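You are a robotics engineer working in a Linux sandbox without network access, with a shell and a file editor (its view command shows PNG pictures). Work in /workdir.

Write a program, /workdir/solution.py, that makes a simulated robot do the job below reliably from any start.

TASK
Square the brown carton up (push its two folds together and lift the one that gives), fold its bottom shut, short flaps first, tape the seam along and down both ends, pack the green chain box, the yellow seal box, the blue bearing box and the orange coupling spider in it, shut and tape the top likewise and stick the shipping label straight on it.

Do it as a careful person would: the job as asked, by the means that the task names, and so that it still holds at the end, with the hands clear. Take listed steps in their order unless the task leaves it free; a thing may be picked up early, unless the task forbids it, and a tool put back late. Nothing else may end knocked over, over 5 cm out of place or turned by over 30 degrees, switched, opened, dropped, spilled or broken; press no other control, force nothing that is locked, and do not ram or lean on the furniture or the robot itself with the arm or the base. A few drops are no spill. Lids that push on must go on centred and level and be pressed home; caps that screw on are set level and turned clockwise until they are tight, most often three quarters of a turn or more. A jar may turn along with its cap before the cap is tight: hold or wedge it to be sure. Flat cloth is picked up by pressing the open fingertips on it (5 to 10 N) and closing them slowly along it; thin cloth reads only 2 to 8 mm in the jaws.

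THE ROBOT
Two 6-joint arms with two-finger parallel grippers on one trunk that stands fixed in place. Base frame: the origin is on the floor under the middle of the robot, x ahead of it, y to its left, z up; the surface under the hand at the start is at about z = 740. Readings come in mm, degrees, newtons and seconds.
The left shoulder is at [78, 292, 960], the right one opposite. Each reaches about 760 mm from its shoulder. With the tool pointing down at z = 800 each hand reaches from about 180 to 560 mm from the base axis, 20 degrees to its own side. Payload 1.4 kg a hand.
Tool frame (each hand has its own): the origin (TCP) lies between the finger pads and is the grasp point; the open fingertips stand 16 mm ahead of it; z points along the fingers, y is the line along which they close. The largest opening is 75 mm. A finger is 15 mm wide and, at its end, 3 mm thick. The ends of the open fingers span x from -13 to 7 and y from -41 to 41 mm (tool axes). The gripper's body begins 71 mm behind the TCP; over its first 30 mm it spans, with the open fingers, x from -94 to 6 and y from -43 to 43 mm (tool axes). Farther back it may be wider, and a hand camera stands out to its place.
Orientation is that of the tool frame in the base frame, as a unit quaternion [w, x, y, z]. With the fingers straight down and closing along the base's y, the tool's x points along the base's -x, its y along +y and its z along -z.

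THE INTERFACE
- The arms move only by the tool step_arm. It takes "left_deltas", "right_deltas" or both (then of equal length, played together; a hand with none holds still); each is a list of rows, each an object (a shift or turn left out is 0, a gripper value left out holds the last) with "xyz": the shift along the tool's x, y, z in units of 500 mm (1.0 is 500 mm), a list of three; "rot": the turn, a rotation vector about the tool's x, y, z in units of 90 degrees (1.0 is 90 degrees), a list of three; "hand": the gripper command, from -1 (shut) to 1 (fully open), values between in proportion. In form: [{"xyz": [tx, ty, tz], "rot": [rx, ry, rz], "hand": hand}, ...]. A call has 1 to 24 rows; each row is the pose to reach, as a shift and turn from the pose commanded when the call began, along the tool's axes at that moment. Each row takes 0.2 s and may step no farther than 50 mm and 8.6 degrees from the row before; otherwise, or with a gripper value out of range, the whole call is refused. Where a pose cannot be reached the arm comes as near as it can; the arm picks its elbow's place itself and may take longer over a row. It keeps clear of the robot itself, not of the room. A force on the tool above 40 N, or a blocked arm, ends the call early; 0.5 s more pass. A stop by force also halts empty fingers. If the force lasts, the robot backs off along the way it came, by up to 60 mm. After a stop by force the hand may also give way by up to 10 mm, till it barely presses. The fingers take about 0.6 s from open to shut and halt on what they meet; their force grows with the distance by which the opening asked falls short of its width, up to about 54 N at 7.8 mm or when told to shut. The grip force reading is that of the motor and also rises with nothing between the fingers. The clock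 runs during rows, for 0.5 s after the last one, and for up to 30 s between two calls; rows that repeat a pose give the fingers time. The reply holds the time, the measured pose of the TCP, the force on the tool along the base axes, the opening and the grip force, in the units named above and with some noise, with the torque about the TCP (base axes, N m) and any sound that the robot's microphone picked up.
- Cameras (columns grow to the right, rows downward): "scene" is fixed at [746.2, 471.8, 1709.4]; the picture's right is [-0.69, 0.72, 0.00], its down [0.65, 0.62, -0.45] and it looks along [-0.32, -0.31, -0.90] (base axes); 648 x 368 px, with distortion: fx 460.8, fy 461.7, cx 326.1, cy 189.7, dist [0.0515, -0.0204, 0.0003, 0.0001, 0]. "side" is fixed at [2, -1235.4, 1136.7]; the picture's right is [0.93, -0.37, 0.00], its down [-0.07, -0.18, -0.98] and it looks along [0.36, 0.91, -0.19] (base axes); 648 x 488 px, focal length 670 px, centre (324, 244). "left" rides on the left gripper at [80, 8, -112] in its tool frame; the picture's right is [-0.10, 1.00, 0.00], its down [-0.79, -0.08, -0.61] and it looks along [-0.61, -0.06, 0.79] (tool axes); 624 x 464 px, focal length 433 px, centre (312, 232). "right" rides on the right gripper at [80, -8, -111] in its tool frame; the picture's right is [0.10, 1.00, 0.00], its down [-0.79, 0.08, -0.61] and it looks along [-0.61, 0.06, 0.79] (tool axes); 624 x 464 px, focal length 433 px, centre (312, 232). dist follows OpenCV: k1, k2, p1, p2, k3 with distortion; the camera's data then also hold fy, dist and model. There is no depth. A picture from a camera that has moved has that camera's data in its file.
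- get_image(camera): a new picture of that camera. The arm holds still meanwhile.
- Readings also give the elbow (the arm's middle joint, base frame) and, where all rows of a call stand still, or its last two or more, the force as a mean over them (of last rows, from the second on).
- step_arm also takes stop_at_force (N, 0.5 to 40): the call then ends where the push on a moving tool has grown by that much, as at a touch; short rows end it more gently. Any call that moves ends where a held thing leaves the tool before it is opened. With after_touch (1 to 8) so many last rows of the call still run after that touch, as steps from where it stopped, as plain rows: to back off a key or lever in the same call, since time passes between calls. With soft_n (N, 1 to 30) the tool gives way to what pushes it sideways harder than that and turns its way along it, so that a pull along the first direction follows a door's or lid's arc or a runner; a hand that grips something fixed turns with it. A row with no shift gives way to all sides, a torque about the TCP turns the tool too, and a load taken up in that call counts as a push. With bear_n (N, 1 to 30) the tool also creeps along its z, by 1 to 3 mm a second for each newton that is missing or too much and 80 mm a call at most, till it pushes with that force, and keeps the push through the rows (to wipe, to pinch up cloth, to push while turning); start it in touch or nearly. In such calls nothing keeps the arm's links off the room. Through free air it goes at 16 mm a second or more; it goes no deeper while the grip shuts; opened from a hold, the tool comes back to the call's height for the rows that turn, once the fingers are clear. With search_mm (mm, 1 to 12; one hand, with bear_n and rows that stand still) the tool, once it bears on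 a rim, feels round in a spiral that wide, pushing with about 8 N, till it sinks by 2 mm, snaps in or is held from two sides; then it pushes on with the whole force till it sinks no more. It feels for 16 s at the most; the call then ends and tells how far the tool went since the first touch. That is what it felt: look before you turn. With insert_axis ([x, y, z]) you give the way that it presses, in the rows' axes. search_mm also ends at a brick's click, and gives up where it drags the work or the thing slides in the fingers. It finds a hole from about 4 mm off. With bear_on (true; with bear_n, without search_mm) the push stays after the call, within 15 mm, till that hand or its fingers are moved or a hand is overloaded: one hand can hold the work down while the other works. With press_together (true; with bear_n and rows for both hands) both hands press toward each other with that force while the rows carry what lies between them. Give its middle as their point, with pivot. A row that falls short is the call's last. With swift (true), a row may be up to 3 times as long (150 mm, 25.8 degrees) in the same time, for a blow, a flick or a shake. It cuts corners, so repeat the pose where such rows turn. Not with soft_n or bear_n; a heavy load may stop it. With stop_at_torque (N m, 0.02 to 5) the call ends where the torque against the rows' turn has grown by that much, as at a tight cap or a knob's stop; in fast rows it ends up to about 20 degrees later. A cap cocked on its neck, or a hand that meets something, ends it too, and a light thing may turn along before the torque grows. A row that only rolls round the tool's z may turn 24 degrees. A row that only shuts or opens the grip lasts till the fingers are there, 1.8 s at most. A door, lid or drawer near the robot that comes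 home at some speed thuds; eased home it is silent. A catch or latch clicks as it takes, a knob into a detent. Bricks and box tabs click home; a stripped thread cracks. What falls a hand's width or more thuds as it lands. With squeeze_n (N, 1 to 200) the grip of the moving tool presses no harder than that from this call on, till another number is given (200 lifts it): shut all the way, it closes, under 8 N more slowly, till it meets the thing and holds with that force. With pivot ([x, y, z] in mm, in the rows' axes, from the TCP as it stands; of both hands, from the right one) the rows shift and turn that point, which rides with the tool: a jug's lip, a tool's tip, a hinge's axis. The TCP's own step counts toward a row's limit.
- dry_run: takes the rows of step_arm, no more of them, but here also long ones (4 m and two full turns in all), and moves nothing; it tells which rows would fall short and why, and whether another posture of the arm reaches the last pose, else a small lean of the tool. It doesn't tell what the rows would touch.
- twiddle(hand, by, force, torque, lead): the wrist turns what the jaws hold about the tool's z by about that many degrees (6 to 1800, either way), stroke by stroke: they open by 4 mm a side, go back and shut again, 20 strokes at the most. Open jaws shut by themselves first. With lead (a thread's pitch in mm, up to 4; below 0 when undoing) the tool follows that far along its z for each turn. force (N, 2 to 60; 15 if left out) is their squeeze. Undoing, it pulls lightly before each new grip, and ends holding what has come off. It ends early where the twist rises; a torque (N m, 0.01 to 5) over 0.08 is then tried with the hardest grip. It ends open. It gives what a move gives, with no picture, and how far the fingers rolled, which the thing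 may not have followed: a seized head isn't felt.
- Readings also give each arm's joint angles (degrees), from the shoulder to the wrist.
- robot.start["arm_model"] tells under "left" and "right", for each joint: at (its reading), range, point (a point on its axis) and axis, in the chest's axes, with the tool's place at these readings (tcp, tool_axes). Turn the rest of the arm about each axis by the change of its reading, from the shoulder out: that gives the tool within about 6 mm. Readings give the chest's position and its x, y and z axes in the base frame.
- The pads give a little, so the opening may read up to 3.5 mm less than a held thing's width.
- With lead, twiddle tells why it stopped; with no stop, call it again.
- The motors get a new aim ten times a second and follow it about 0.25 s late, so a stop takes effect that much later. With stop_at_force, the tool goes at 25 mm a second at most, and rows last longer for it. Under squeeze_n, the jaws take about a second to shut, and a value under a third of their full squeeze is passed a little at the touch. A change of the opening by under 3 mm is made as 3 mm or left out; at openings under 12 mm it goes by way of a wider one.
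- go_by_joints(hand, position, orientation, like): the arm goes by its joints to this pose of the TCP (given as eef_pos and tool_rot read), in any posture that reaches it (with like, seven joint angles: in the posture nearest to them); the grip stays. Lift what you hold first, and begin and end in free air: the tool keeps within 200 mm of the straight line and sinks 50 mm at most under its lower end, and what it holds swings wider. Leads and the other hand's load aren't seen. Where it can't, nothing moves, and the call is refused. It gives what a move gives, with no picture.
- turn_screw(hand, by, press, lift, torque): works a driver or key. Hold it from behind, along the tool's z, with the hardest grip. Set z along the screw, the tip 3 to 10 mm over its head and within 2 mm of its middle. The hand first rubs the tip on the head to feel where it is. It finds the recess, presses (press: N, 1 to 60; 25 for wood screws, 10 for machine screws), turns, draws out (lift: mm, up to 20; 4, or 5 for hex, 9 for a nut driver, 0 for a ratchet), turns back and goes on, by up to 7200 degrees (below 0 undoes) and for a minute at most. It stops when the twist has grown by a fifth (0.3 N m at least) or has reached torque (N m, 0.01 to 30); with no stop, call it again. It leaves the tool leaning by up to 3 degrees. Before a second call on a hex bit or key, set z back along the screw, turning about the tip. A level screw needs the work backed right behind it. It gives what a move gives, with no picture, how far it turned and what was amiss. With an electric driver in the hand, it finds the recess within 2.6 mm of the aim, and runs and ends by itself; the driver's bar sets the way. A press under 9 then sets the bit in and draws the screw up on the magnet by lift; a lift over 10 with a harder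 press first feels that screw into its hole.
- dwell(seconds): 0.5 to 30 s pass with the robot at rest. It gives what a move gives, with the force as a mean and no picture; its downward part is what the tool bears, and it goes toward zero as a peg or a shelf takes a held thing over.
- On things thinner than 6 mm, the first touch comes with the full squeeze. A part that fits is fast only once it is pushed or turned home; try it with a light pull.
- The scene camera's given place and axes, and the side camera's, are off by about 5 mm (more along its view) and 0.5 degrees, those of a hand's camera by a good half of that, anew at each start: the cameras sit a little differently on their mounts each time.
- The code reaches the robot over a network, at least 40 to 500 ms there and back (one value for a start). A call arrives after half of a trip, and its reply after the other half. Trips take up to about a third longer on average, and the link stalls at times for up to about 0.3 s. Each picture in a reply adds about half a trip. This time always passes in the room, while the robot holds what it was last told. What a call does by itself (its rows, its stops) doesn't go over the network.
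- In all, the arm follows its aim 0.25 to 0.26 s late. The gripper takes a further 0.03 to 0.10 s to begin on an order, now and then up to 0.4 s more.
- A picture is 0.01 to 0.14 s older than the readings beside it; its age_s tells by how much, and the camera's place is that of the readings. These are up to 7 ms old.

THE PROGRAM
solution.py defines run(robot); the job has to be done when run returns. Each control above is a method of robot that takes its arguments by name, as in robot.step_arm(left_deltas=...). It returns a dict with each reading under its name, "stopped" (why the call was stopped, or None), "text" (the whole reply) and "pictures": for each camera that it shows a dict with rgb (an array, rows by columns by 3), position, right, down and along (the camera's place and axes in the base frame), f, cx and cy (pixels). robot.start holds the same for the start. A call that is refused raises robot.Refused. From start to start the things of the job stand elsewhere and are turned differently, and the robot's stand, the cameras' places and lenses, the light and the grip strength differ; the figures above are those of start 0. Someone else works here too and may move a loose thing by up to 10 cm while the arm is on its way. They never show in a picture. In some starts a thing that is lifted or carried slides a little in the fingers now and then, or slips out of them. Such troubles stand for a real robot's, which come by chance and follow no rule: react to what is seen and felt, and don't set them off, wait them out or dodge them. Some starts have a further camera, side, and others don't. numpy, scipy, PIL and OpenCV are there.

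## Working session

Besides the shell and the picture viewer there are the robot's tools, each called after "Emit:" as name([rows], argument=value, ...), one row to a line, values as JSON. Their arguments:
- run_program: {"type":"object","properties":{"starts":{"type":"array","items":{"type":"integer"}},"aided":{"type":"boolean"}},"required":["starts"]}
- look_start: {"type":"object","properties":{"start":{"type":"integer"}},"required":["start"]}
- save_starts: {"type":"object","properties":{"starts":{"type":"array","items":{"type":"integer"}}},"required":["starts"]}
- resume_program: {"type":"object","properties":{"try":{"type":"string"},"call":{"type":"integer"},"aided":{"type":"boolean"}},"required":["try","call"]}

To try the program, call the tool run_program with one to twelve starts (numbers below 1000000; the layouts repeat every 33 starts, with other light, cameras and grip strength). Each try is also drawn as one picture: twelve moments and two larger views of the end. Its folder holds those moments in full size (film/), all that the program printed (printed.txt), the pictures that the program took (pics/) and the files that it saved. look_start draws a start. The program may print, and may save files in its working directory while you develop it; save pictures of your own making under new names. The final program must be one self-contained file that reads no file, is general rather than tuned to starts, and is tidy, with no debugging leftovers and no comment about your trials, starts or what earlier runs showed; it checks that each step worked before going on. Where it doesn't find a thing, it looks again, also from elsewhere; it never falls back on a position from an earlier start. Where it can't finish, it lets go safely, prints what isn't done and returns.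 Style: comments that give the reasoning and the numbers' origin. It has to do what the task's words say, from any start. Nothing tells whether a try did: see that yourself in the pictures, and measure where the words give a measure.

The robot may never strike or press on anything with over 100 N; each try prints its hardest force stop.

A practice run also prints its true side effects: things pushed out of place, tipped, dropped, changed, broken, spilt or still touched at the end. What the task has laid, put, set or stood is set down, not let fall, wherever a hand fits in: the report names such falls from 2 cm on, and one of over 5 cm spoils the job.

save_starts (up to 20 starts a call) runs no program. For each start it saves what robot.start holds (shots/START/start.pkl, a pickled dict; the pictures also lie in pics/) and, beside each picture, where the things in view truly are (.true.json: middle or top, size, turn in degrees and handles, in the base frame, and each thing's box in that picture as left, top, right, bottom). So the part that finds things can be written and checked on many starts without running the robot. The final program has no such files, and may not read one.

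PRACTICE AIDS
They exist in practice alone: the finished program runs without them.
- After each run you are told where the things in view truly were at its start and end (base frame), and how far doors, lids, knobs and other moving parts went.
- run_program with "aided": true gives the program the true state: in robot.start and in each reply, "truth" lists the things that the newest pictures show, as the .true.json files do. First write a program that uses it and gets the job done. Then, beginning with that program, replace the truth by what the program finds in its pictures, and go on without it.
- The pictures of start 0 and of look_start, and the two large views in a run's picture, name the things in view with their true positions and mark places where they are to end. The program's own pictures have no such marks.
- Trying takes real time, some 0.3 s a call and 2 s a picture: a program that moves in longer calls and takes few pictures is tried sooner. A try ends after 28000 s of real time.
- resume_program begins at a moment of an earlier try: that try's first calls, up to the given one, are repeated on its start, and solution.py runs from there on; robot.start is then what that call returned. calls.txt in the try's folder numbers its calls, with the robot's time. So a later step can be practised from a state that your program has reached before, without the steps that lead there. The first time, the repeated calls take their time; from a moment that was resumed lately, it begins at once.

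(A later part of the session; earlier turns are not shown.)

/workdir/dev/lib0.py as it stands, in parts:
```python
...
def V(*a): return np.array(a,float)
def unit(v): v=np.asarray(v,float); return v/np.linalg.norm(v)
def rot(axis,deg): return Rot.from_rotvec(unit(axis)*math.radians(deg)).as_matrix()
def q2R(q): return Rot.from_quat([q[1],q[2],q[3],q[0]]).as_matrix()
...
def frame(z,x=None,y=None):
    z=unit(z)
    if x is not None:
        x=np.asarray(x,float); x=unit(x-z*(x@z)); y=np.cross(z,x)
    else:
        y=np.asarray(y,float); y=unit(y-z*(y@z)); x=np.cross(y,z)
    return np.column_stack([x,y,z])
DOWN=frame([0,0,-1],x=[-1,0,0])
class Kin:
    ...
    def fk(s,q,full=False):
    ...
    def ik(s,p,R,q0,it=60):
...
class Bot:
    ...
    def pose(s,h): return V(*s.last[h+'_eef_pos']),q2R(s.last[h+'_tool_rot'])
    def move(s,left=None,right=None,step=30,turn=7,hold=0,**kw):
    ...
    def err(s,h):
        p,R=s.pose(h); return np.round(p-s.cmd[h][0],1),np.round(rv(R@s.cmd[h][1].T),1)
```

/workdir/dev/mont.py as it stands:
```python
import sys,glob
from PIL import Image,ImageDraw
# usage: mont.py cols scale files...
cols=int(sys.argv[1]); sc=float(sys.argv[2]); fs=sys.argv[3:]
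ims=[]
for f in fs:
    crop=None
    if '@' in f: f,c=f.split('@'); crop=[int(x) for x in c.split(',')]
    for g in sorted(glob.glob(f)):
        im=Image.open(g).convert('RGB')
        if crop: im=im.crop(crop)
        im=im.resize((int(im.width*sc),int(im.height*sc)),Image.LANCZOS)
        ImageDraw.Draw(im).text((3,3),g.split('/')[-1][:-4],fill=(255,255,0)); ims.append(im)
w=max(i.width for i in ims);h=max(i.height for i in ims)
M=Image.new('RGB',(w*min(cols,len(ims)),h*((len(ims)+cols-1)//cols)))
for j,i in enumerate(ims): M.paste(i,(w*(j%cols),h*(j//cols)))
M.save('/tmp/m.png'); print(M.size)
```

View /tmp/m.png

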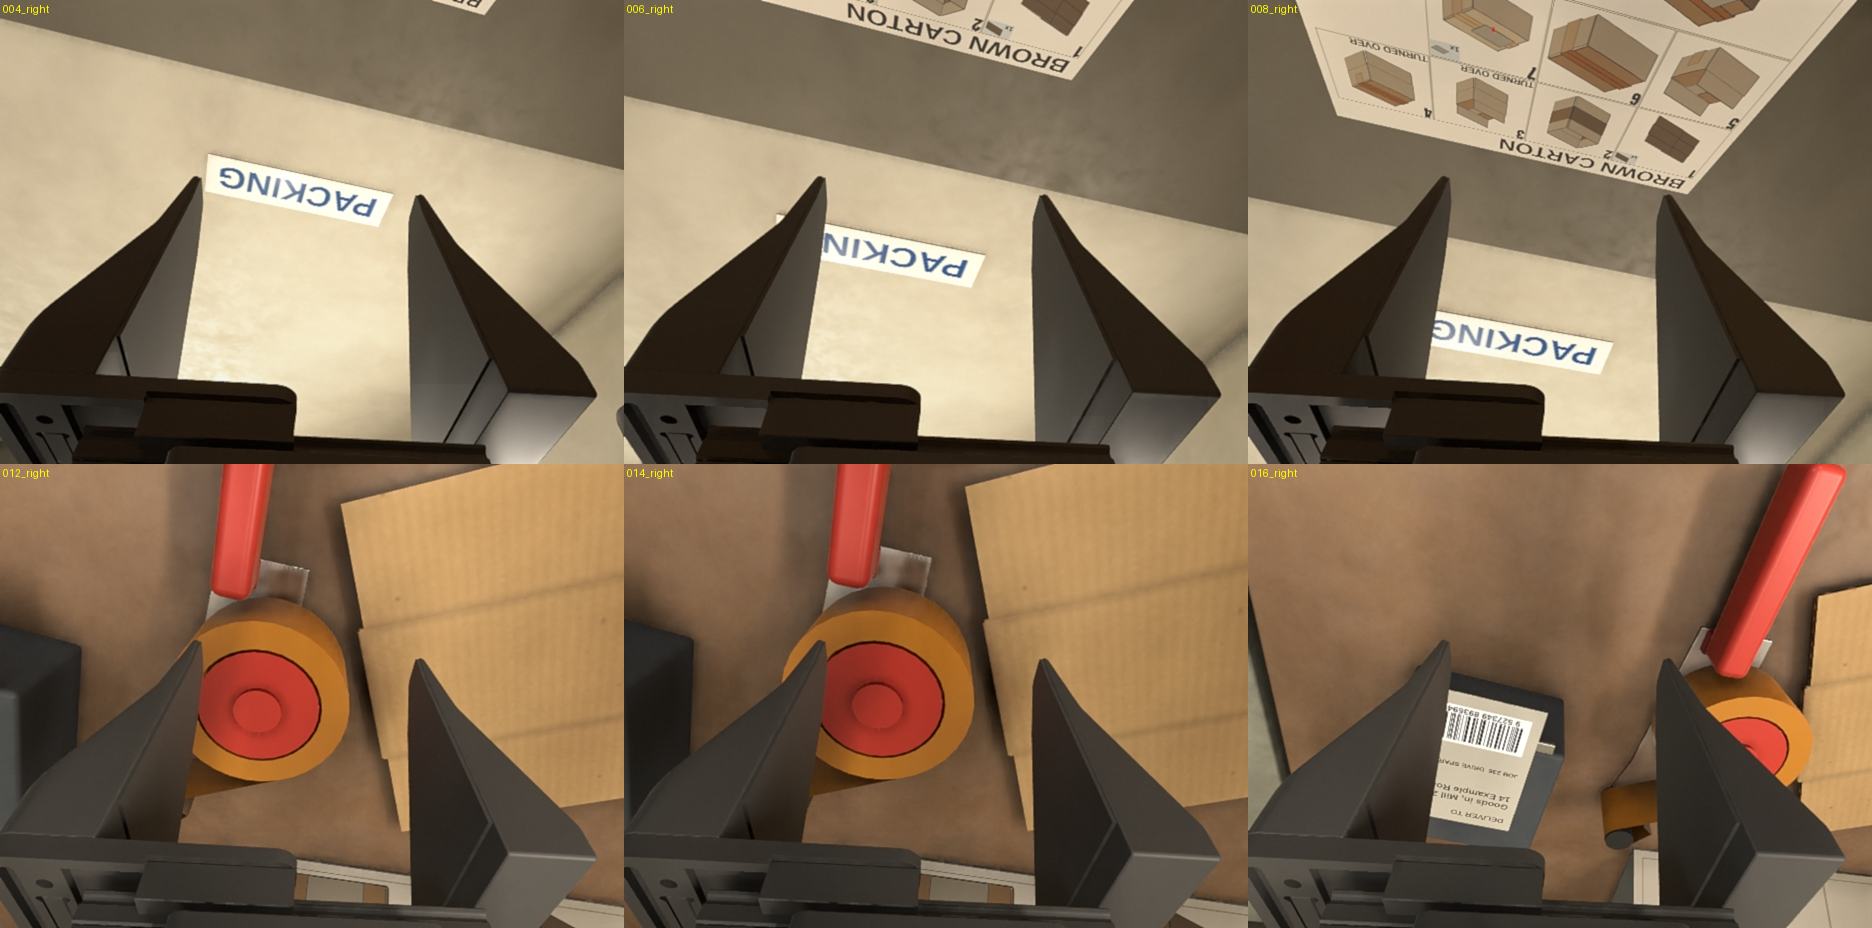

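```bash
cd /workdir; cat > dev/k.py <<'EOF'
import sys,pickle; sys.path.insert(0,'/workdir/dev')
from lib0 import *
d=pickle.load(open('/workdir/shots/0/start.pkl','rb'))
K={h:Kin(d['arm_model'][h],V(*d['chest position'])) for h in('left','right')}
EOF
python3 -c "
import sys; sys.path.insert(0,'dev')
from k import *
np.set_printoptions(precision=1,suppress=True)
for h in K:
    p,R,P,A=K[h].fk([0,0,90,0,90,0],True); print(h,p,'\n',R.round(2),'\n',P,'\n',A.round(2))
k=K['left']
for z in (750,800,850,900,950,1000,1050,1100):
    o=f'z={z}: '
    for r in range(150,750,50):
        ok=[]
        for pitch in range(-30,121,10):
            q,e,a=k.ik(V(60+r,300,z),rot([0,1,0],-pitch)@DOWN,[0,40,90,0,90,0],30)
            if e<1 and a<1: ok.append(pitch)
        o+=f'r{r}:{ok[0]}..{ok[-1]} ' if ok else ''
    print(o)
"
```

```text
left [ 565.4  300.  1240.1] 
 [[ 0. -0.  1.]
 [-0.  1.  0.]
 [-1. -0.  0.]] 
 [[  60.1  300.   919.2]
 [  80.1  299.9  960.1]
 [  80.1  300.  1224.1]
 [ 325.1  300.  1284.1]
 [ 399.1  300.  1323.6]
 [ 434.4  300.  1284.1]] 
 [[ 0.  0. -1.]
 [-0.  1.  0.]
 [-0.  1.  0.]
 [-0.  1.  0.]
 [-0. -0.  1.]
 [-1. -0. -0.]]
right [ 565.4 -300.  1240.2] 
 [[ 0.  0.  1.]
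 [-0.  1. -0.]
 [-1. -0.  0.]] 
 [[  60.1 -300.   919.2]
 [  80.1 -300.   960.1]
 [  80.1 -300.  1224.2]
 [ 325.1 -299.9 1284.1]
 [ 399.1 -300.  1323.6]
 [ 434.4 -300.  1284.1]] 
 [[ 0.  0.  1.]
 [ 0.  1.  0.]
 [ 0.  1.  0.]
 [ 0.  1. -0.]
 [-0.  0. -1.]
 [ 1. -0. -0.]]
z=750: r150:-30..20 r200:-30..30 r250:-30..40 r300:-30..50 r350:-30..60 r400:-20..60 r450:-10..70 r500:10..70 r550:20..80 r600:30..90 r650:40..100 r700:60..110 
z=800: r150:-30..30 r200:-30..30 r250:-30..40 r300:-30..60 r350:-20..60 r400:-10..70 r450:0..70 r500:10..80 r550:20..80 r600:30..90 r650:40..100 r700:60..120 
z=850: r150:-30..40 r200:-30..40 r250:-30..50 r300:-30..60 r350:-20..70 r400:-10..70 r450:0..80 r500:10..80 r550:20..90 r600:30..90 r650:50..100 r700:60..120 
z=900: r150:-30..50 r200:-30..60 r250:-30..60 r300:-20..70 r350:-10..80 r400:0..80 r450:0..80 r500:10..90 r550:30..90 r600:40..100 r650:50..110 r700:60..120 
z=950: r150:-30..50 r200:-20..70 r250:-20..70 r300:-10..80 r350:0..90 r400:0..90 r450:10..90 r500:20..90 r550:30..100 r600:40..100 r650:50..110 r700:60..120 
z=1000: r150:-10..60 r200:-10..70 r250:0..90 r300:0..90 r350:0..100 r400:10..100 r450:20..100 r500:30..100 r550:40..100 r600:50..110 r650:60..110 r700:70..120 
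z=1050: r150:10..70 r200:10..80 r250:10..100 r300:10..100 r350:10..100 r400:20..100 r450:20..100 r500:30..110 r550:40..110 r600:50..110 r650:60..120 r700:70..120 
z=1100: r150:30..80 r200:20..90 r250:20..110 r300:20..110 r350:20..110 r400:30..110 r450:30..110 r500:40..110 r550:50..110 r600:60..120 r650:70..120 r700:80..120 
```

```bash
cd /workdir; cat > dev/lib1.py <<'EOF'
def camT(h):
    sg=1 if h=='left' else -1
    return V(80,8*sg,-112),frame([-0.61,-0.06*sg,0.79],y=[-0.79,-0.08*sg,-0.61])
class Bot2(Bot):
    def __init__(s,robot):
        Bot.__init__(s,robot); s.K={h:Kin(robot.start['arm_model'][h],V(*robot.start['chest position'])) for h in('left','right')}
        s.log=open('log.txt','w')
    def q(s,h): return np.array(s.last[h+'_joint angles'])[[0,1,3,4,5,6]]
    def P(s,*a): print(*a,file=s.log,flush=True)
    def solve(s,h,p,R):
        az=math.degrees(math.atan2(p[1]-(300 if h=='left' else -300),p[0]-60))*(-1 if h=='left' else 1)
        best=None
        for q0 in ([az,40,90,30,90,0],[az,40,90,30,90,90],[az,40,90,30,90,-90]):
            q,e,a=s.K[h].ik(p,R,q0,40)
            if e<1 and a<1: return q
        return None
    def lookpose(s,h,cam,target,row=100):
        cp,Ct=camT(h); ray=Ct@unit([0,(row-232)/433,1]); d=unit(V(*target)-V(*cam)); best=None
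        for a in range(0,360,15):
            R=rot(d,a)@frame(d,x=[0.3,0.1,1])@frame(ray,x=[1,0,0]).T
            p=V(*cam)-R@cp
            if p[2]<820: continue
            q=s.solve(h,p,R)
            if q is not None:
                m=np.min(np.minimum(q-s.K[h].rng[:,0],s.K[h].rng[:,1]-q))
                if best is None or m>best[0]: best=(m,p,R,q)
        return best
    def jmove(s,h,q1,**kw):
        q0=s.q(h); n=max(1,int(abs(np.array(q1)-q0).max()/6)+1)
        s.cmd[h]=s.pose(h)
        return s.move(**{h:[s.K[h].fk(q0+(np.array(q1)-q0)*k/n) for k in range(1,n+1)]},step=48,turn=8.4,**kw)
    def look(s,h,cam,target,row=100):
        b=s.lookpose(h,cam,target,row)
        if b is None: s.P('no look',cam); return
        s.jmove(h,b[3]); s.P('look',cam,b[3].round(),s.err(h)); return s.r.get_image(camera=h)
EOF
cat dev/lib0.py dev/lib1.py > solution.py; cat >> solution.py <<'EOF'
def run(robot):
    b=Bot2(robot)
    b.move(left=([280,400,1000],DOWN))
    b.look('right',(480,-20,1060),(750,80,900),120)
    b.look('right',(530,-20,980),(740,60,830),120)
    b.look('right',(500,-250,1060),(540,-255,770),100)
    b.look('right',(480,-260,980),(620,-280,770),100)
    b.look('right',(500,-400,980),(620,-280,770),100)
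    b.look('right',(520,-100,960),(620,-280,770),100)
    b.look('right',(600,-120,960),(620,-280,770),100)
    b.look('right',(400,-400,960),(540,-435,810),100)
    b.look('right',(330,-280,930),(530,-435,810),100)
    b.jmove('right',[20,10,90,60,90,0])
    # the other gripper
    b.move(left=([380,120,950],rot([0,1,0],-15)@DOWN))
    b.look('right',(330,-220,1080),(390,120,1020),100)
    b.move(left=([380,120,950],rot([0,1,0],-15)@rot([0,0,1],-90)@DOWN)); robot.get_image(camera='right')
    b.move(left=([380,120,950],rot([0,1,0],-15)@rot([0,0,1],-90)@DOWN,0),hold=4); robot.get_image(camera='right')
EOF
```

```text
(no output)
```

Emit:
run_program(starts=[0])

```text
start 0: the program ran to its end; ended at 66 s after 30 calls; force stops 0; side effects: none; picture: runs/004_start0/film.png
truly, at the start (base frame, mm): brown carton middle [435.0, 64.0, 742.0], turned -67.0 degrees; green chain box middle [623.0, 223.0, 752.0], turned 82.0 degrees; brown carton inside top [394.0, 46.0, 818.0], turned -67.0 degrees; yellow seal box middle [391.0, 442.0, 755.0], turned -177.0 degrees; blue bearing box middle [383.0, 312.0, 750.0], turned 55.0 degrees; orange coupling spider middle [488.0, 451.0, 749.0], turned -32.0 degrees; shipping label middle [554.0, -435.0, 815.0], turned -97.0 degrees; brown carton front bottom flap middle [353.0, 29.0, 742.0], turned to 0.0 degrees (shut 90.0, open 0.0); brown carton left bottom flap middle [345.0, 58.0, 748.0], turned to 0.0 degrees (shut 90.0, open 0.0); brown carton back bottom flap middle [412.0, -109.0, 751.0], turned to 0.0 degrees (shut 90.0, open 0.0); brown carton right bottom flap middle [428.0, -135.0, 744.0], turned to -0.0 degrees (shut 90.0, open 0.0); brown carton left wall middle [423.0, 91.0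, 748.0], turned to 2.0 degrees (shut 90.0, open 0.0); brown carton back wall middle [494.0, -74.0, 751.0], turned to 178.0 degrees (shut 90.0, open 0.0); brown carton left top flap middle [501.0, 125.0, 748.0], turned to 0.0 degrees (shut 90.0, open 0.0); brown carton front top flap middle [516.0, 99.0, 742.0], turned to 0.0 degrees (shut 90.0, open 0.0); brown carton back top flap middle [575.0, -39.0, 751.0], turned to 0.0 degrees (shut 90.0, open 0.0)
truly, at the end (base frame, mm): brown carton middle [435.0, 64.0, 742.0], turned -67.0 degrees; green chain box middle [623.0, 223.0, 752.0], turned 82.0 degrees; brown carton inside top [394.0, 46.0, 818.0], turned -67.0 degrees; yellow seal box middle [391.0, 442.0, 755.0], turned -177.0 degrees; blue bearing box middle [383.0, 312.0, 750.0], turned 55.0 degrees; orange coupling spider middle [488.0, 451.0, 749.0], turned -32.0 degrees; shipping label middle [554.0, -435.0, 815.0], turned -97.0 degrees; brown carton left wall middle [423.0, 91.0, 748.0], turned to 2.0 degrees (shut 90.0, open 0.0); brown carton left bottom flap middle [345.0, 58.0, 748.0], turned to 0.0 degrees (shut 90.0, open 0.0); brown carton front bottom flap middle [353.0, 29.0, 742.0], turned to 0.0 degrees (shut 90.0, open 0.0); brown carton left top flap middle [501.0, 125.0, 748.0], turned to 0.0 degrees (shut 90.0, open 0.0); brown carton front top flap middle [516.0, 99.0, 742.0], turned to 0.0 degrees (shut 90.0, open 0.0); brown carton back wall middle [494.0, -74.0, 751.0], turned to 178.0 degrees (shut 90.0, open 0.0); brown carton back bottom flap middle [412.0, -109.0, 751.0], turned to 0.0 degrees (shut 90.0, open 0.0); brown carton back top flap middle [575.0, -39.0, 751.0], turned to 0.0 degrees (shut 90.0, open 0.0); brown carton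 right bottom flap middle [428.0, -135.0, 744.0], turned to -0.0 degrees (shut 90.0, open 0.0)
truly, parts that move: brown carton front bottom flap turns from 90 (shut) to 0 (open) degrees: 0 at the start, 0 to 0 on the way, 0 at the end; brown carton left bottom flap turns from 90 (shut) to 0 (open) degrees: 0 at the start, 0 to 0 on the way, 0 at the end; brown carton back bottom flap turns from 90 (shut) to 0 (open) degrees: 0 at the start, 0 to 0 on the way, 0 at the end; brown carton right bottom flap turns from 90 (shut) to 0 (open) degrees: -0 at the start, -0 to -0 on the way, -0 at the end; brown carton left wall turns from 90 (shut) to 0 (open) degrees: 2 at the start, 2 to 2 on the way, 2 at the end; brown carton back wall turns from 90 (shut) to 0 (open) degrees: 178 at the start, 178 to 178 on the way, 178 at the end; brown carton left top flap turns from 90 (shut) to 0 (open) degrees: 0 at the start, 0 to 0 on the way, 0 at the end; brown carton front top flap turns from 90 (shut) to 0 (open) degrees: 0 at the start, 0 to 0 on the way, 0 at the end
```

```bash
cd /workdir; cat runs/004_start0/log.txt; ls runs/004_start0/pics/*png | xargs -n1 basename | tr '\n' ' '; python3 dev/mont.py 3 1 "runs/004_start0/pics/00[1-9]_right.png" "runs/004_start0/pics/0[1-9]?_right.png"
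```

```text
look (480, -20, 1060) [19. 43. 62. 22. 67. 73.] (array([-1. ,  0.1, -0. ]), array([-0.4, -0.2, -0.3]))
look (530, -20, 980) [17. 64. 42. 27. 66. 71.] (array([0.7, 1.5, 3.2]), array([ 0.6, -0.2,  0. ]))
look (500, -250, 1060) [ 24.  30.  88.  52. 115. -93.] (array([ 2.2, -0.3, -5.2]), array([0.2, 0.5, 0.1]))
look (480, -260, 980) [ 22.  46.  79.  36. 125. -55.] (array([-1.6, -0.7,  3.3]), array([-0.1,  0.5,  0.7]))
look (500, -400, 980) [  2.  31.  88.  34.  85. -73.] (array([-0.9, -0. , -1.2]), array([-0.4, -0.4, -0.9]))
look (520, -100, 960) [ 13.  44.  64.  57. 114.  91.] (array([ 0.3, -0. ,  2.6]), array([ 0.4, -0.6,  0.6]))
look (600, -120, 960) [  29.   68.   55.   62.  146. -114.] (array([-0.8, -0.5, -0.5]), array([ 0.8,  0.4, -0.7]))
look (400, -400, 960) [  0.  30. 101.  21. 116. -41.] (array([ 1.3, -0.3,  2.4]), array([-1.3,  0.3,  0.5]))
look (330, -280, 930) [  4.  11. 118.  19. 124.  21.] (array([ 0.6,  1.1, -0.2]), array([ 0.4, -0.1, -0. ]))
look (330, -220, 1080) [ 28. -24. 121.  26.  56. -54.] (array([ 1.1, -0.9,  0.8]), array([-0.2,  0.5,  0.1]))
000_left.png 000_right.png 000_scene.png 000_side.png 004_right.png 006_right.png 010_right.png 012_right.png 015_right.png 019_right.png 023_right.png 026_right.png 028_right.png 034_right.png 036_right.png 039_right.png (1872, 1856)
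```

View /tmp/m.png

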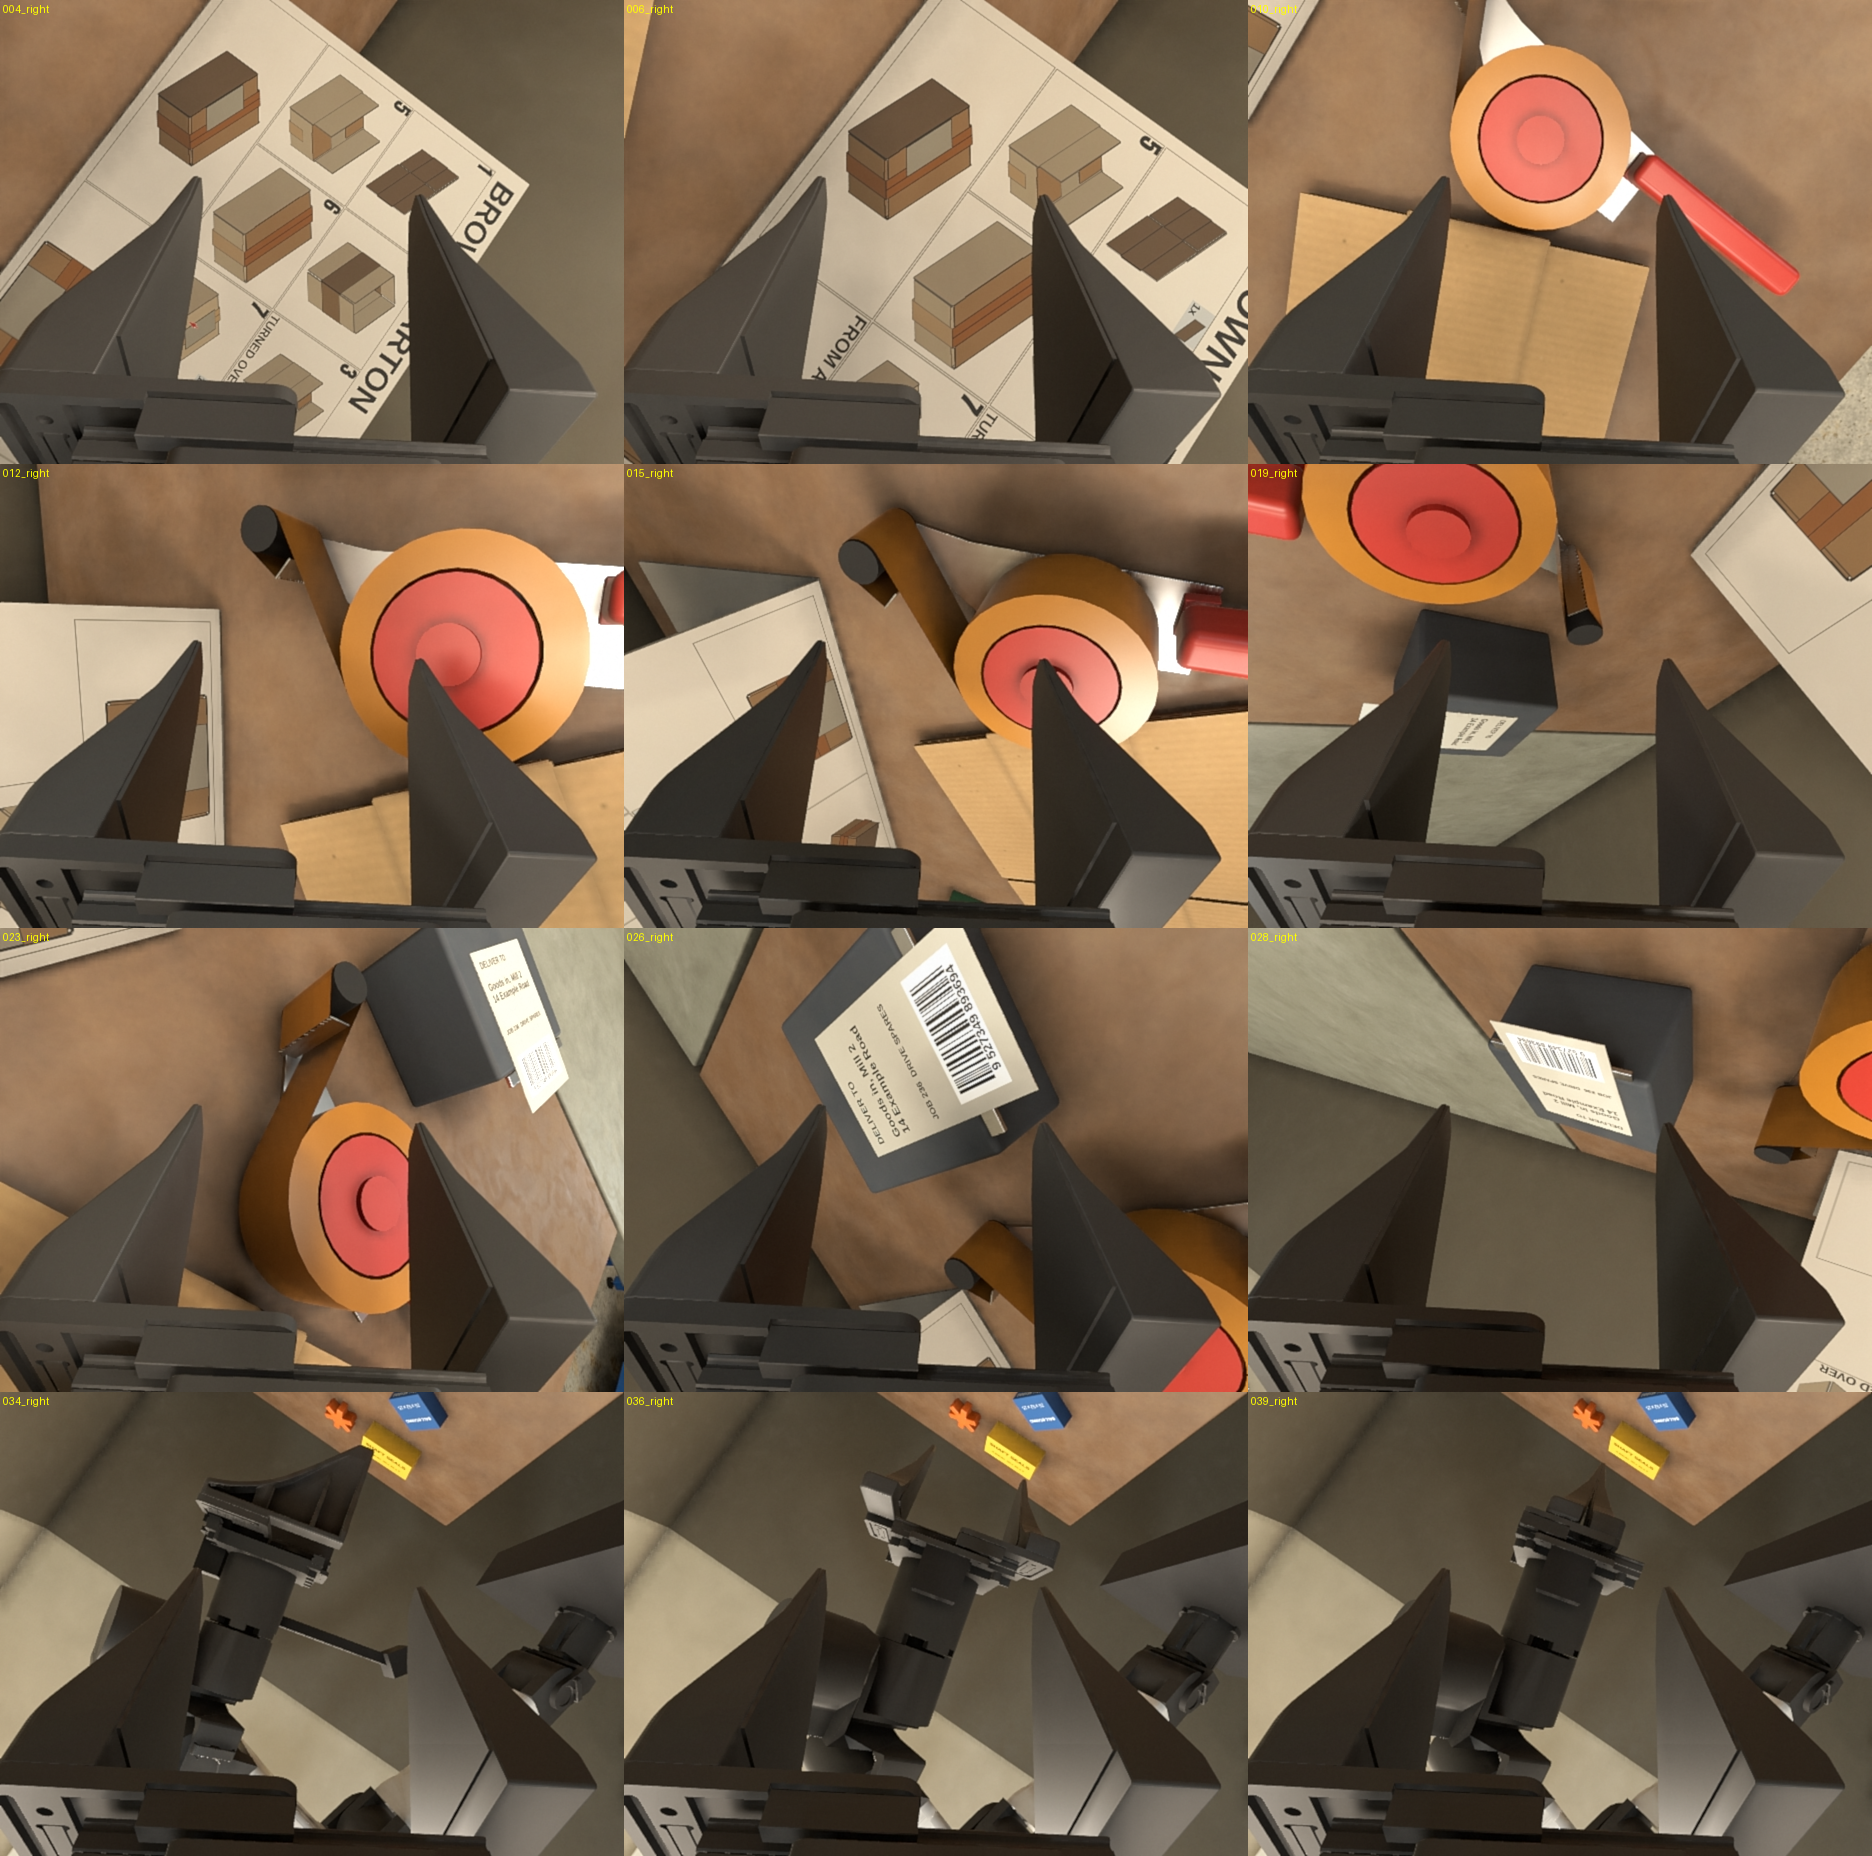

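```bash
cd /workdir; python3 -c "
from PIL import Image
P='runs/004_start0/pics/'
M=Image.new('RGB',(1800,1200))
M.paste(Image.open(P+'006_right.png').rotate(125,Image.BICUBIC,expand=True).resize((900,900),Image.LANCZOS).crop((0,150,900,750)),(0,0))
M.paste(Image.open('runs/003_start0/pics/008_right.png').rotate(180).crop((160,250,624,464)).resize((900,415),Image.LANCZOS),(900,0))
for i,(f,c) in enumerate([('012',(230,30,370,170)),('023',(250,20,390,160)),('015',(200,30,340,170))]):
    M.paste(Image.open(P+f+'_right.png').crop(c).point(lambda v:int(255*(v/255)**0.6)).resize((600,600),Image.BICUBIC),(600*i,600))
M.save('/tmp/m.png')"
```

```text
(no output)
```

View /tmp/m.png

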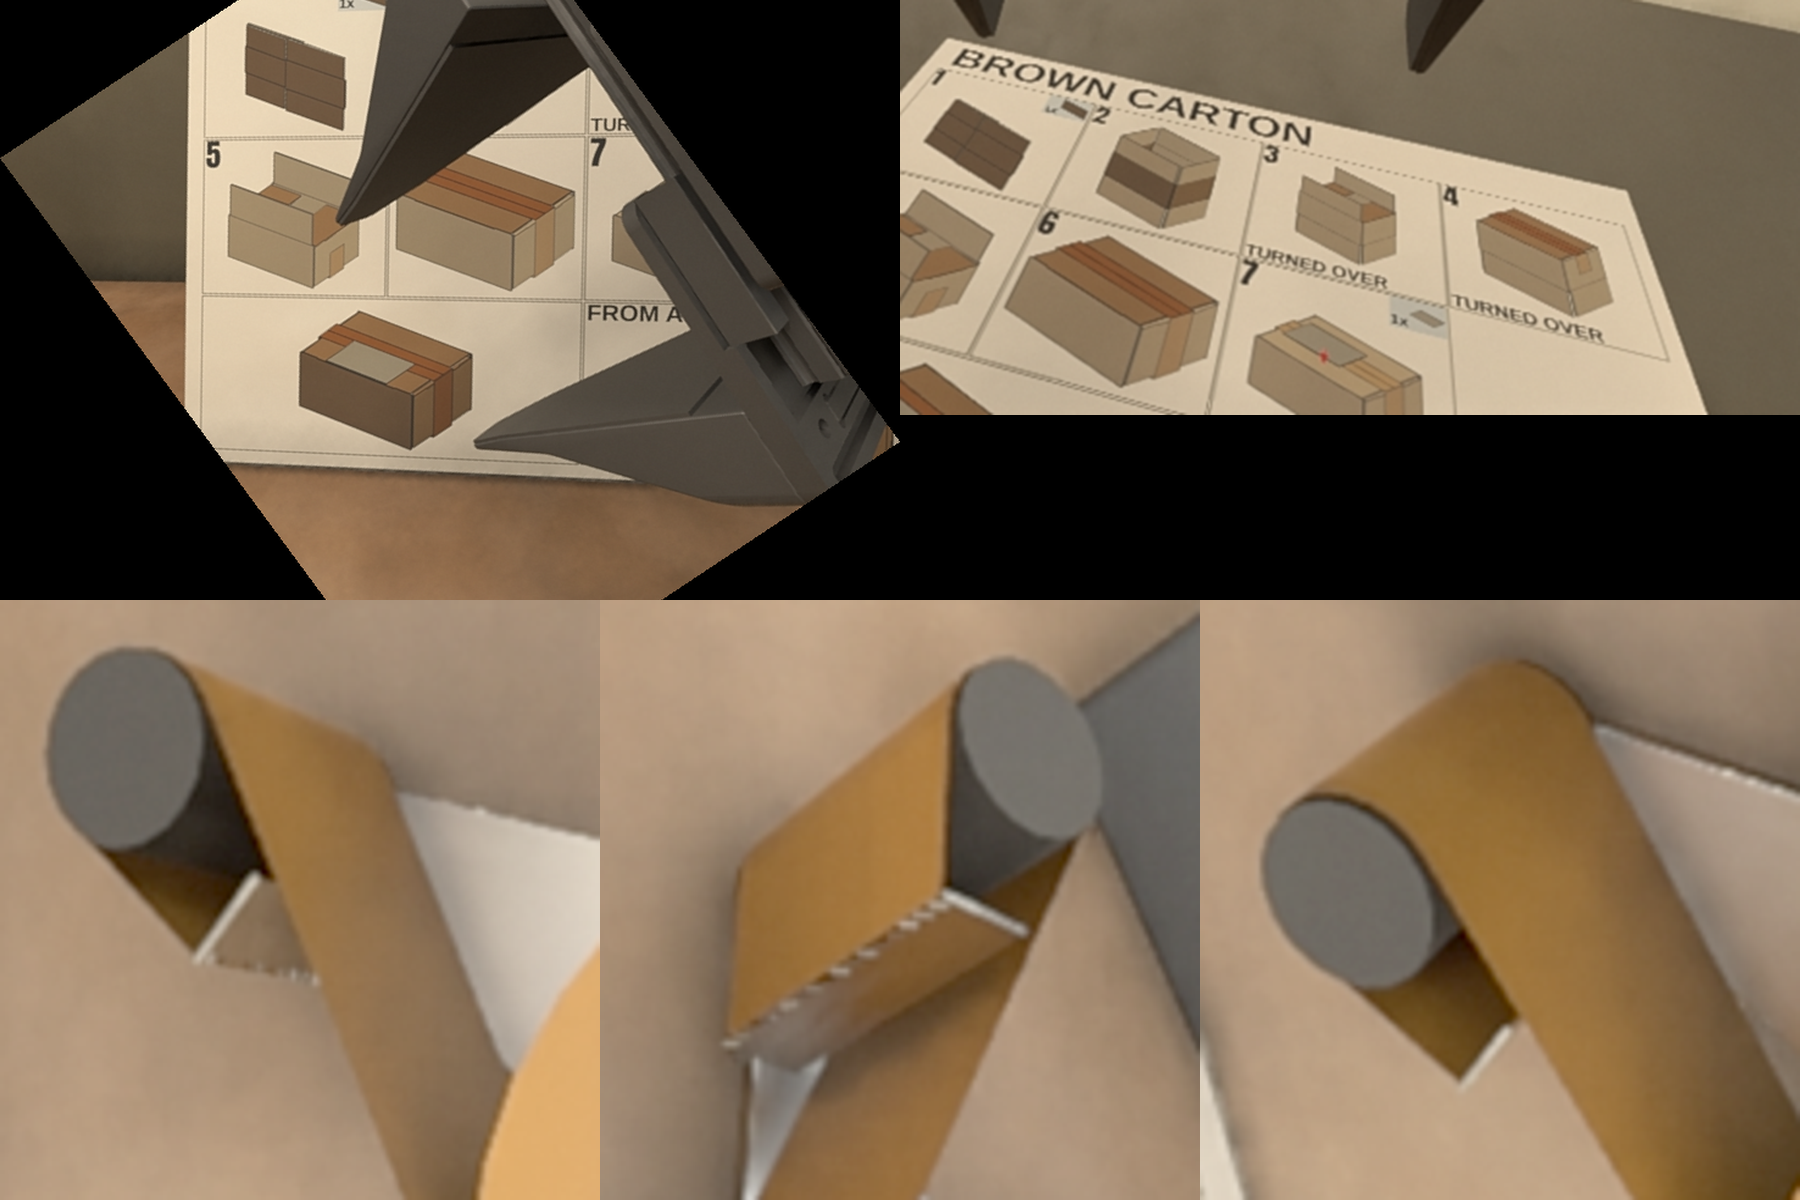

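```bash
cd /workdir; cat > dev/cam.py <<'EOF'
import json,numpy as np,cv2
from PIL import Image
def load(f):
    f=f.replace('.png','').replace('.json','')
    c=json.load(open(f+'.json')); c={k:(np.array(v) if isinstance(v,list) else v) for k,v in c.items()}
    c['rgb']=np.array(Image.open(f+'.png').convert('RGB')); return c
def proj(c,P):
    d=np.asarray(P,float)-c['position']; z=d@c['along']; x=d@c['right']/z; y=d@c['down']/z
    if 'dist' in c:
        k1,k2,p1,p2,k3=c['dist']; r=x*x+y*y; g=1+k1*r+k2*r*r+k3*r**3
        x,y=x*g+2*p1*x*y+p2*(r+2*x*x),y*g+p1*(r+2*y*y)+2*p2*x*y
    return np.stack([c['cx']+c['f']*x,c['cy']+c.get('fy',c['f'])*y],-1)
def ray(c,u,v):
    return c['along']+c['right']*(u-c['cx'])/c['f']+c['down']*(v-c['cy'])/c.get('fy',c['f'])
def atz(c,u,v,z):
    r=ray(c,u,v); return c['position']+r*(z-c['position'][2])/r[2]
def ortho(c,z,x0,x1,y0,y1,s=2,grid=50):
    X,Y=np.meshgrid(np.arange(x0,x1,1/s),np.arange(y1,y0,-1/s))
    uv=proj(c,np.stack([X,Y,X*0+z],-1)).astype(np.float32)
    im=cv2.remap(c['rgb'],uv[...,0]-.5,uv[...,1]-.5,cv2.INTER_CUBIC)
    if grid:
        for x in range(-(-x0//grid)*grid,x1,grid): im[::4,int((x-x0)*s)]=(0,255,255); cv2.putText(im,str(x),(int((x-x0)*s)+2,10),0,.35,(255,255,0))
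        for y in range(y0//grid*grid+grid,y1+1,grid): im[int((y1-y)*s),::4]=(0,255,255); cv2.putText(im,str(y),(2,int((y1-y)*s)+10),0,.35,(255,255,0))
    return im
EOF
python3 -c "
import sys; sys.path.insert(0,'dev')
from cam import *
P='runs/004_start0/pics/'
a=[ortho(load(P+n+'_right'),z,330,680,-340,-170,2.5,20) for n,z in(('010',793),('012',793),('010',778),('012',742),('015',793),('010',742))]
Image.fromarray(np.vstack([np.hstack(a[:2]),np.hstack(a[2:4]),np.hstack(a[4:])])).save('/tmp/m.png')"
```

```text
(no output)
```

View /tmp/m.png

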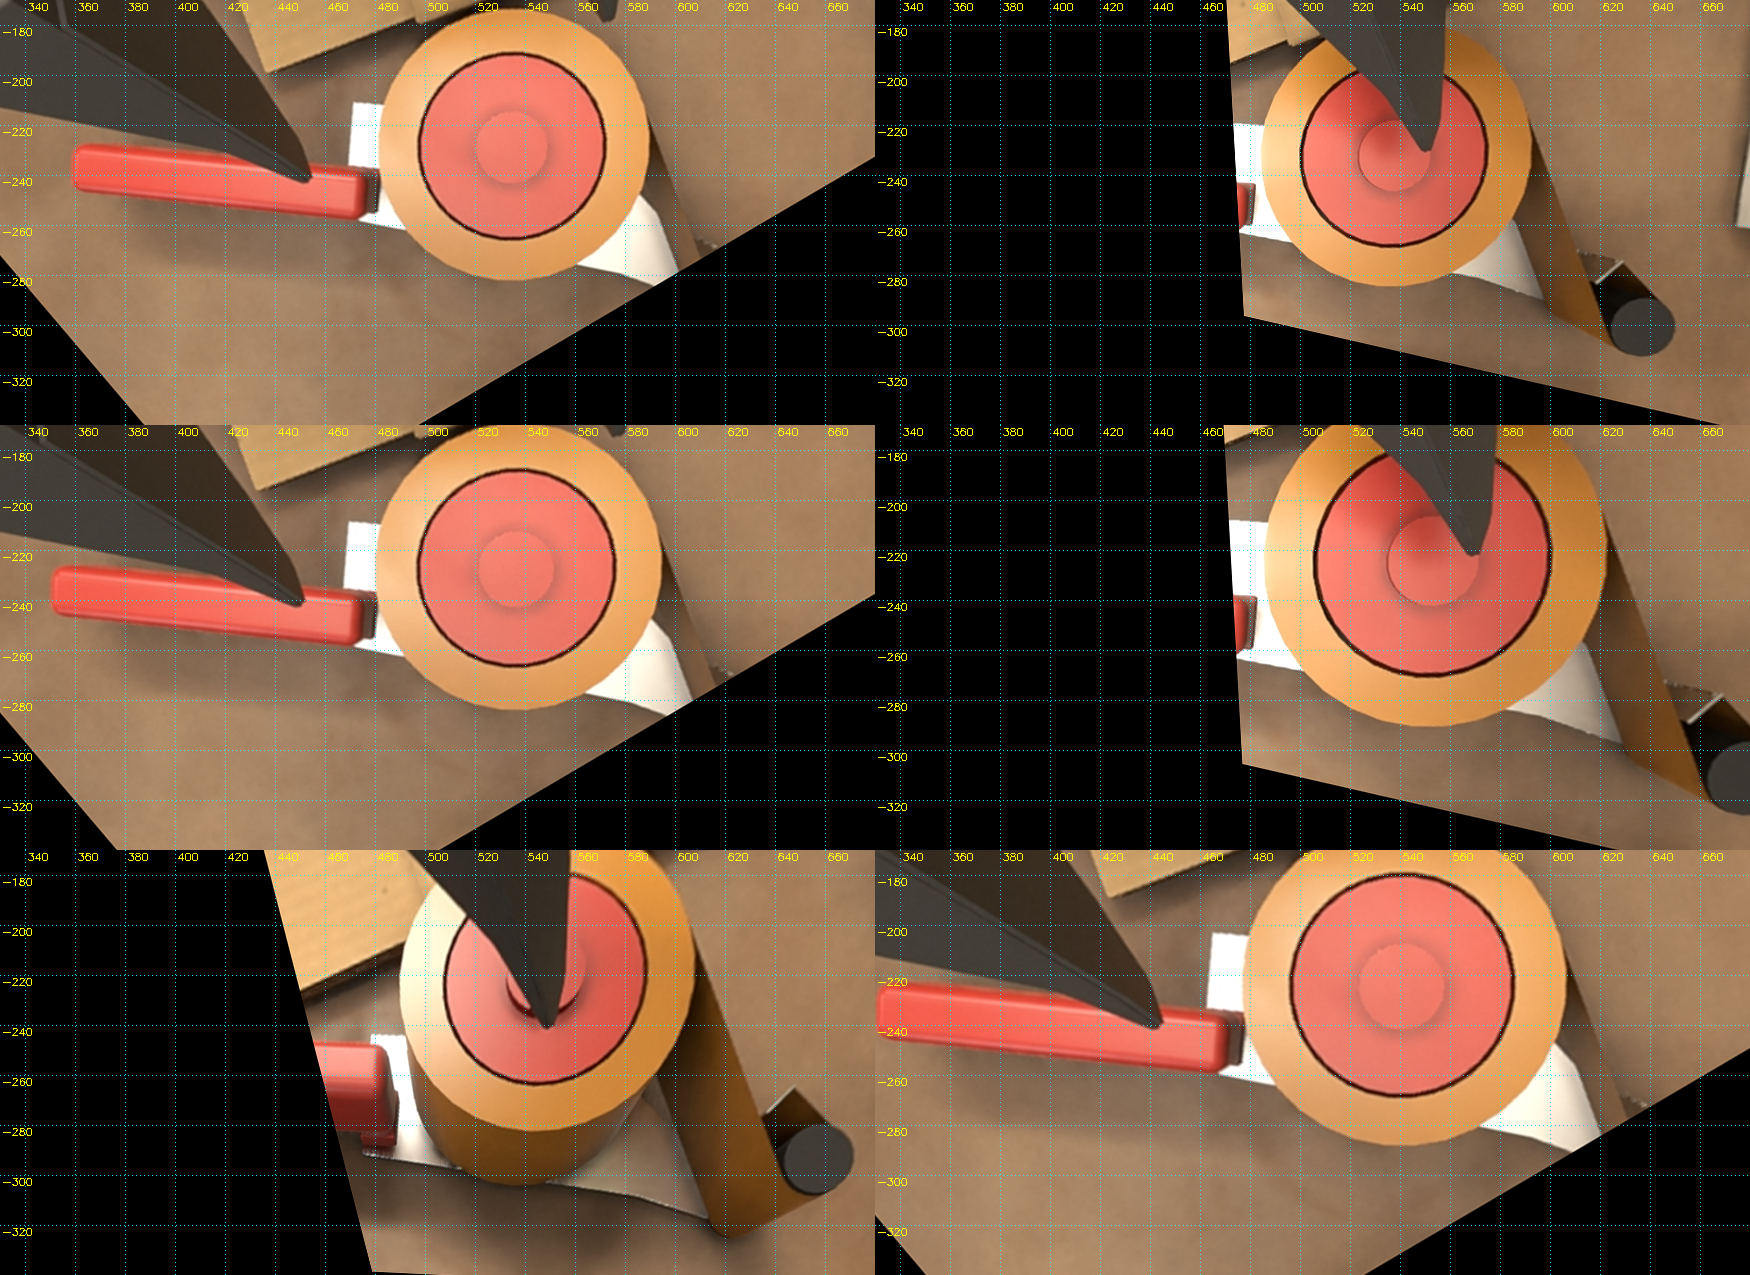

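```bash
cd /workdir; python3 -c "
import sys; sys.path.insert(0,'dev')
from cam import *
from lib0 import *
P='runs/004_start0/pics/'
def intool(c,p,R,perm):
    # express camera in permuted tool axes
    M=(R@perm).T
    return dict(c,position=M@(c['position']-p),right=M@c['right'],down=M@c['down'],along=M@c['along'])
g=lambda im:(255*(im/255.)**0.5).astype(np.uint8)
R1=rot([0,1,0],-15)@DOWN; R2=rot([0,1,0],-15)@rot([0,0,1],-90)@DOWN; p=V(380,120,950)
XZ=np.array([[1,0,0],[0,0,-1],[0,1,0]]).T; YZ=np.array([[0,1,0],[0,0,-1],[-1,0,0]]).T
a=[ortho(intool(load(P+'034_right'),p,R1,XZ),-40,-160,120,-40,260,2.2,20),
   ortho(intool(load(P+'036_right'),p,R2,YZ),40,-140,140,-40,260,2.2,20),
   ortho(intool(load(P+'039_right'),p,R2,YZ),40,-140,140,-40,260,2.2,20)]
Image.fromarray(g(np.hstack(a))).save('/tmp/m.png')
import pickle
d=pickle.load(open('shots/0/start.pkl','rb')); c=intool(d['pictures']['right'],V(*d['right_eef_pos']),q2R(d['right_tool_rot']),np.eye(3))
print(c['position'],c['right'],c['down'],c['along'])
for (u,v,y) in [(200,178,-37.5),(202,200,-37.5),(181,376,-37.5),(97,372,-37.5),(119,336,-37.5),(132,372,-37.5),(417,196,37.5),(408,232,37.5),(411,440,37.5),(508,392,37.5),(478,443,37.5),(488,360,37.5),(444,440,37.5)]:
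    r=ray(c,u,v); print(u,v,(c['position']+r*(y-c['position'][1])/r[1]).round(1))
"
```

```text
[  79.84205804   -8.54490539 -111.91313756] [ 0.0970214   0.99534339 -0.00184221] [-0.78692354  0.07542102 -0.61248484] [-0.60941096  0.06085609  0.79049991]
200 178 [  4.5 -37.5   9.9]
202 200 [ -4.5 -37.5  10.6]
181 376 [-41.3 -37.5 -32.9]
97 372 [ 15.3 -37.5 -69.9]
119 336 [ 13.  -37.5 -60.8]
132 372 [  0.2 -37.5 -59.7]
417 196 [-1.1 37.5 18.9]
408 232 [-16.3  37.5  17.3]
411 440 [-57.   37.5 -41.6]
508 392 [  6.8  37.5 -63.8]
478 443 [-12.   37.5 -64.7]
488 360 [  4.1  37.5 -54.5]
444 440 [-30.3  37.5 -55. ]
```

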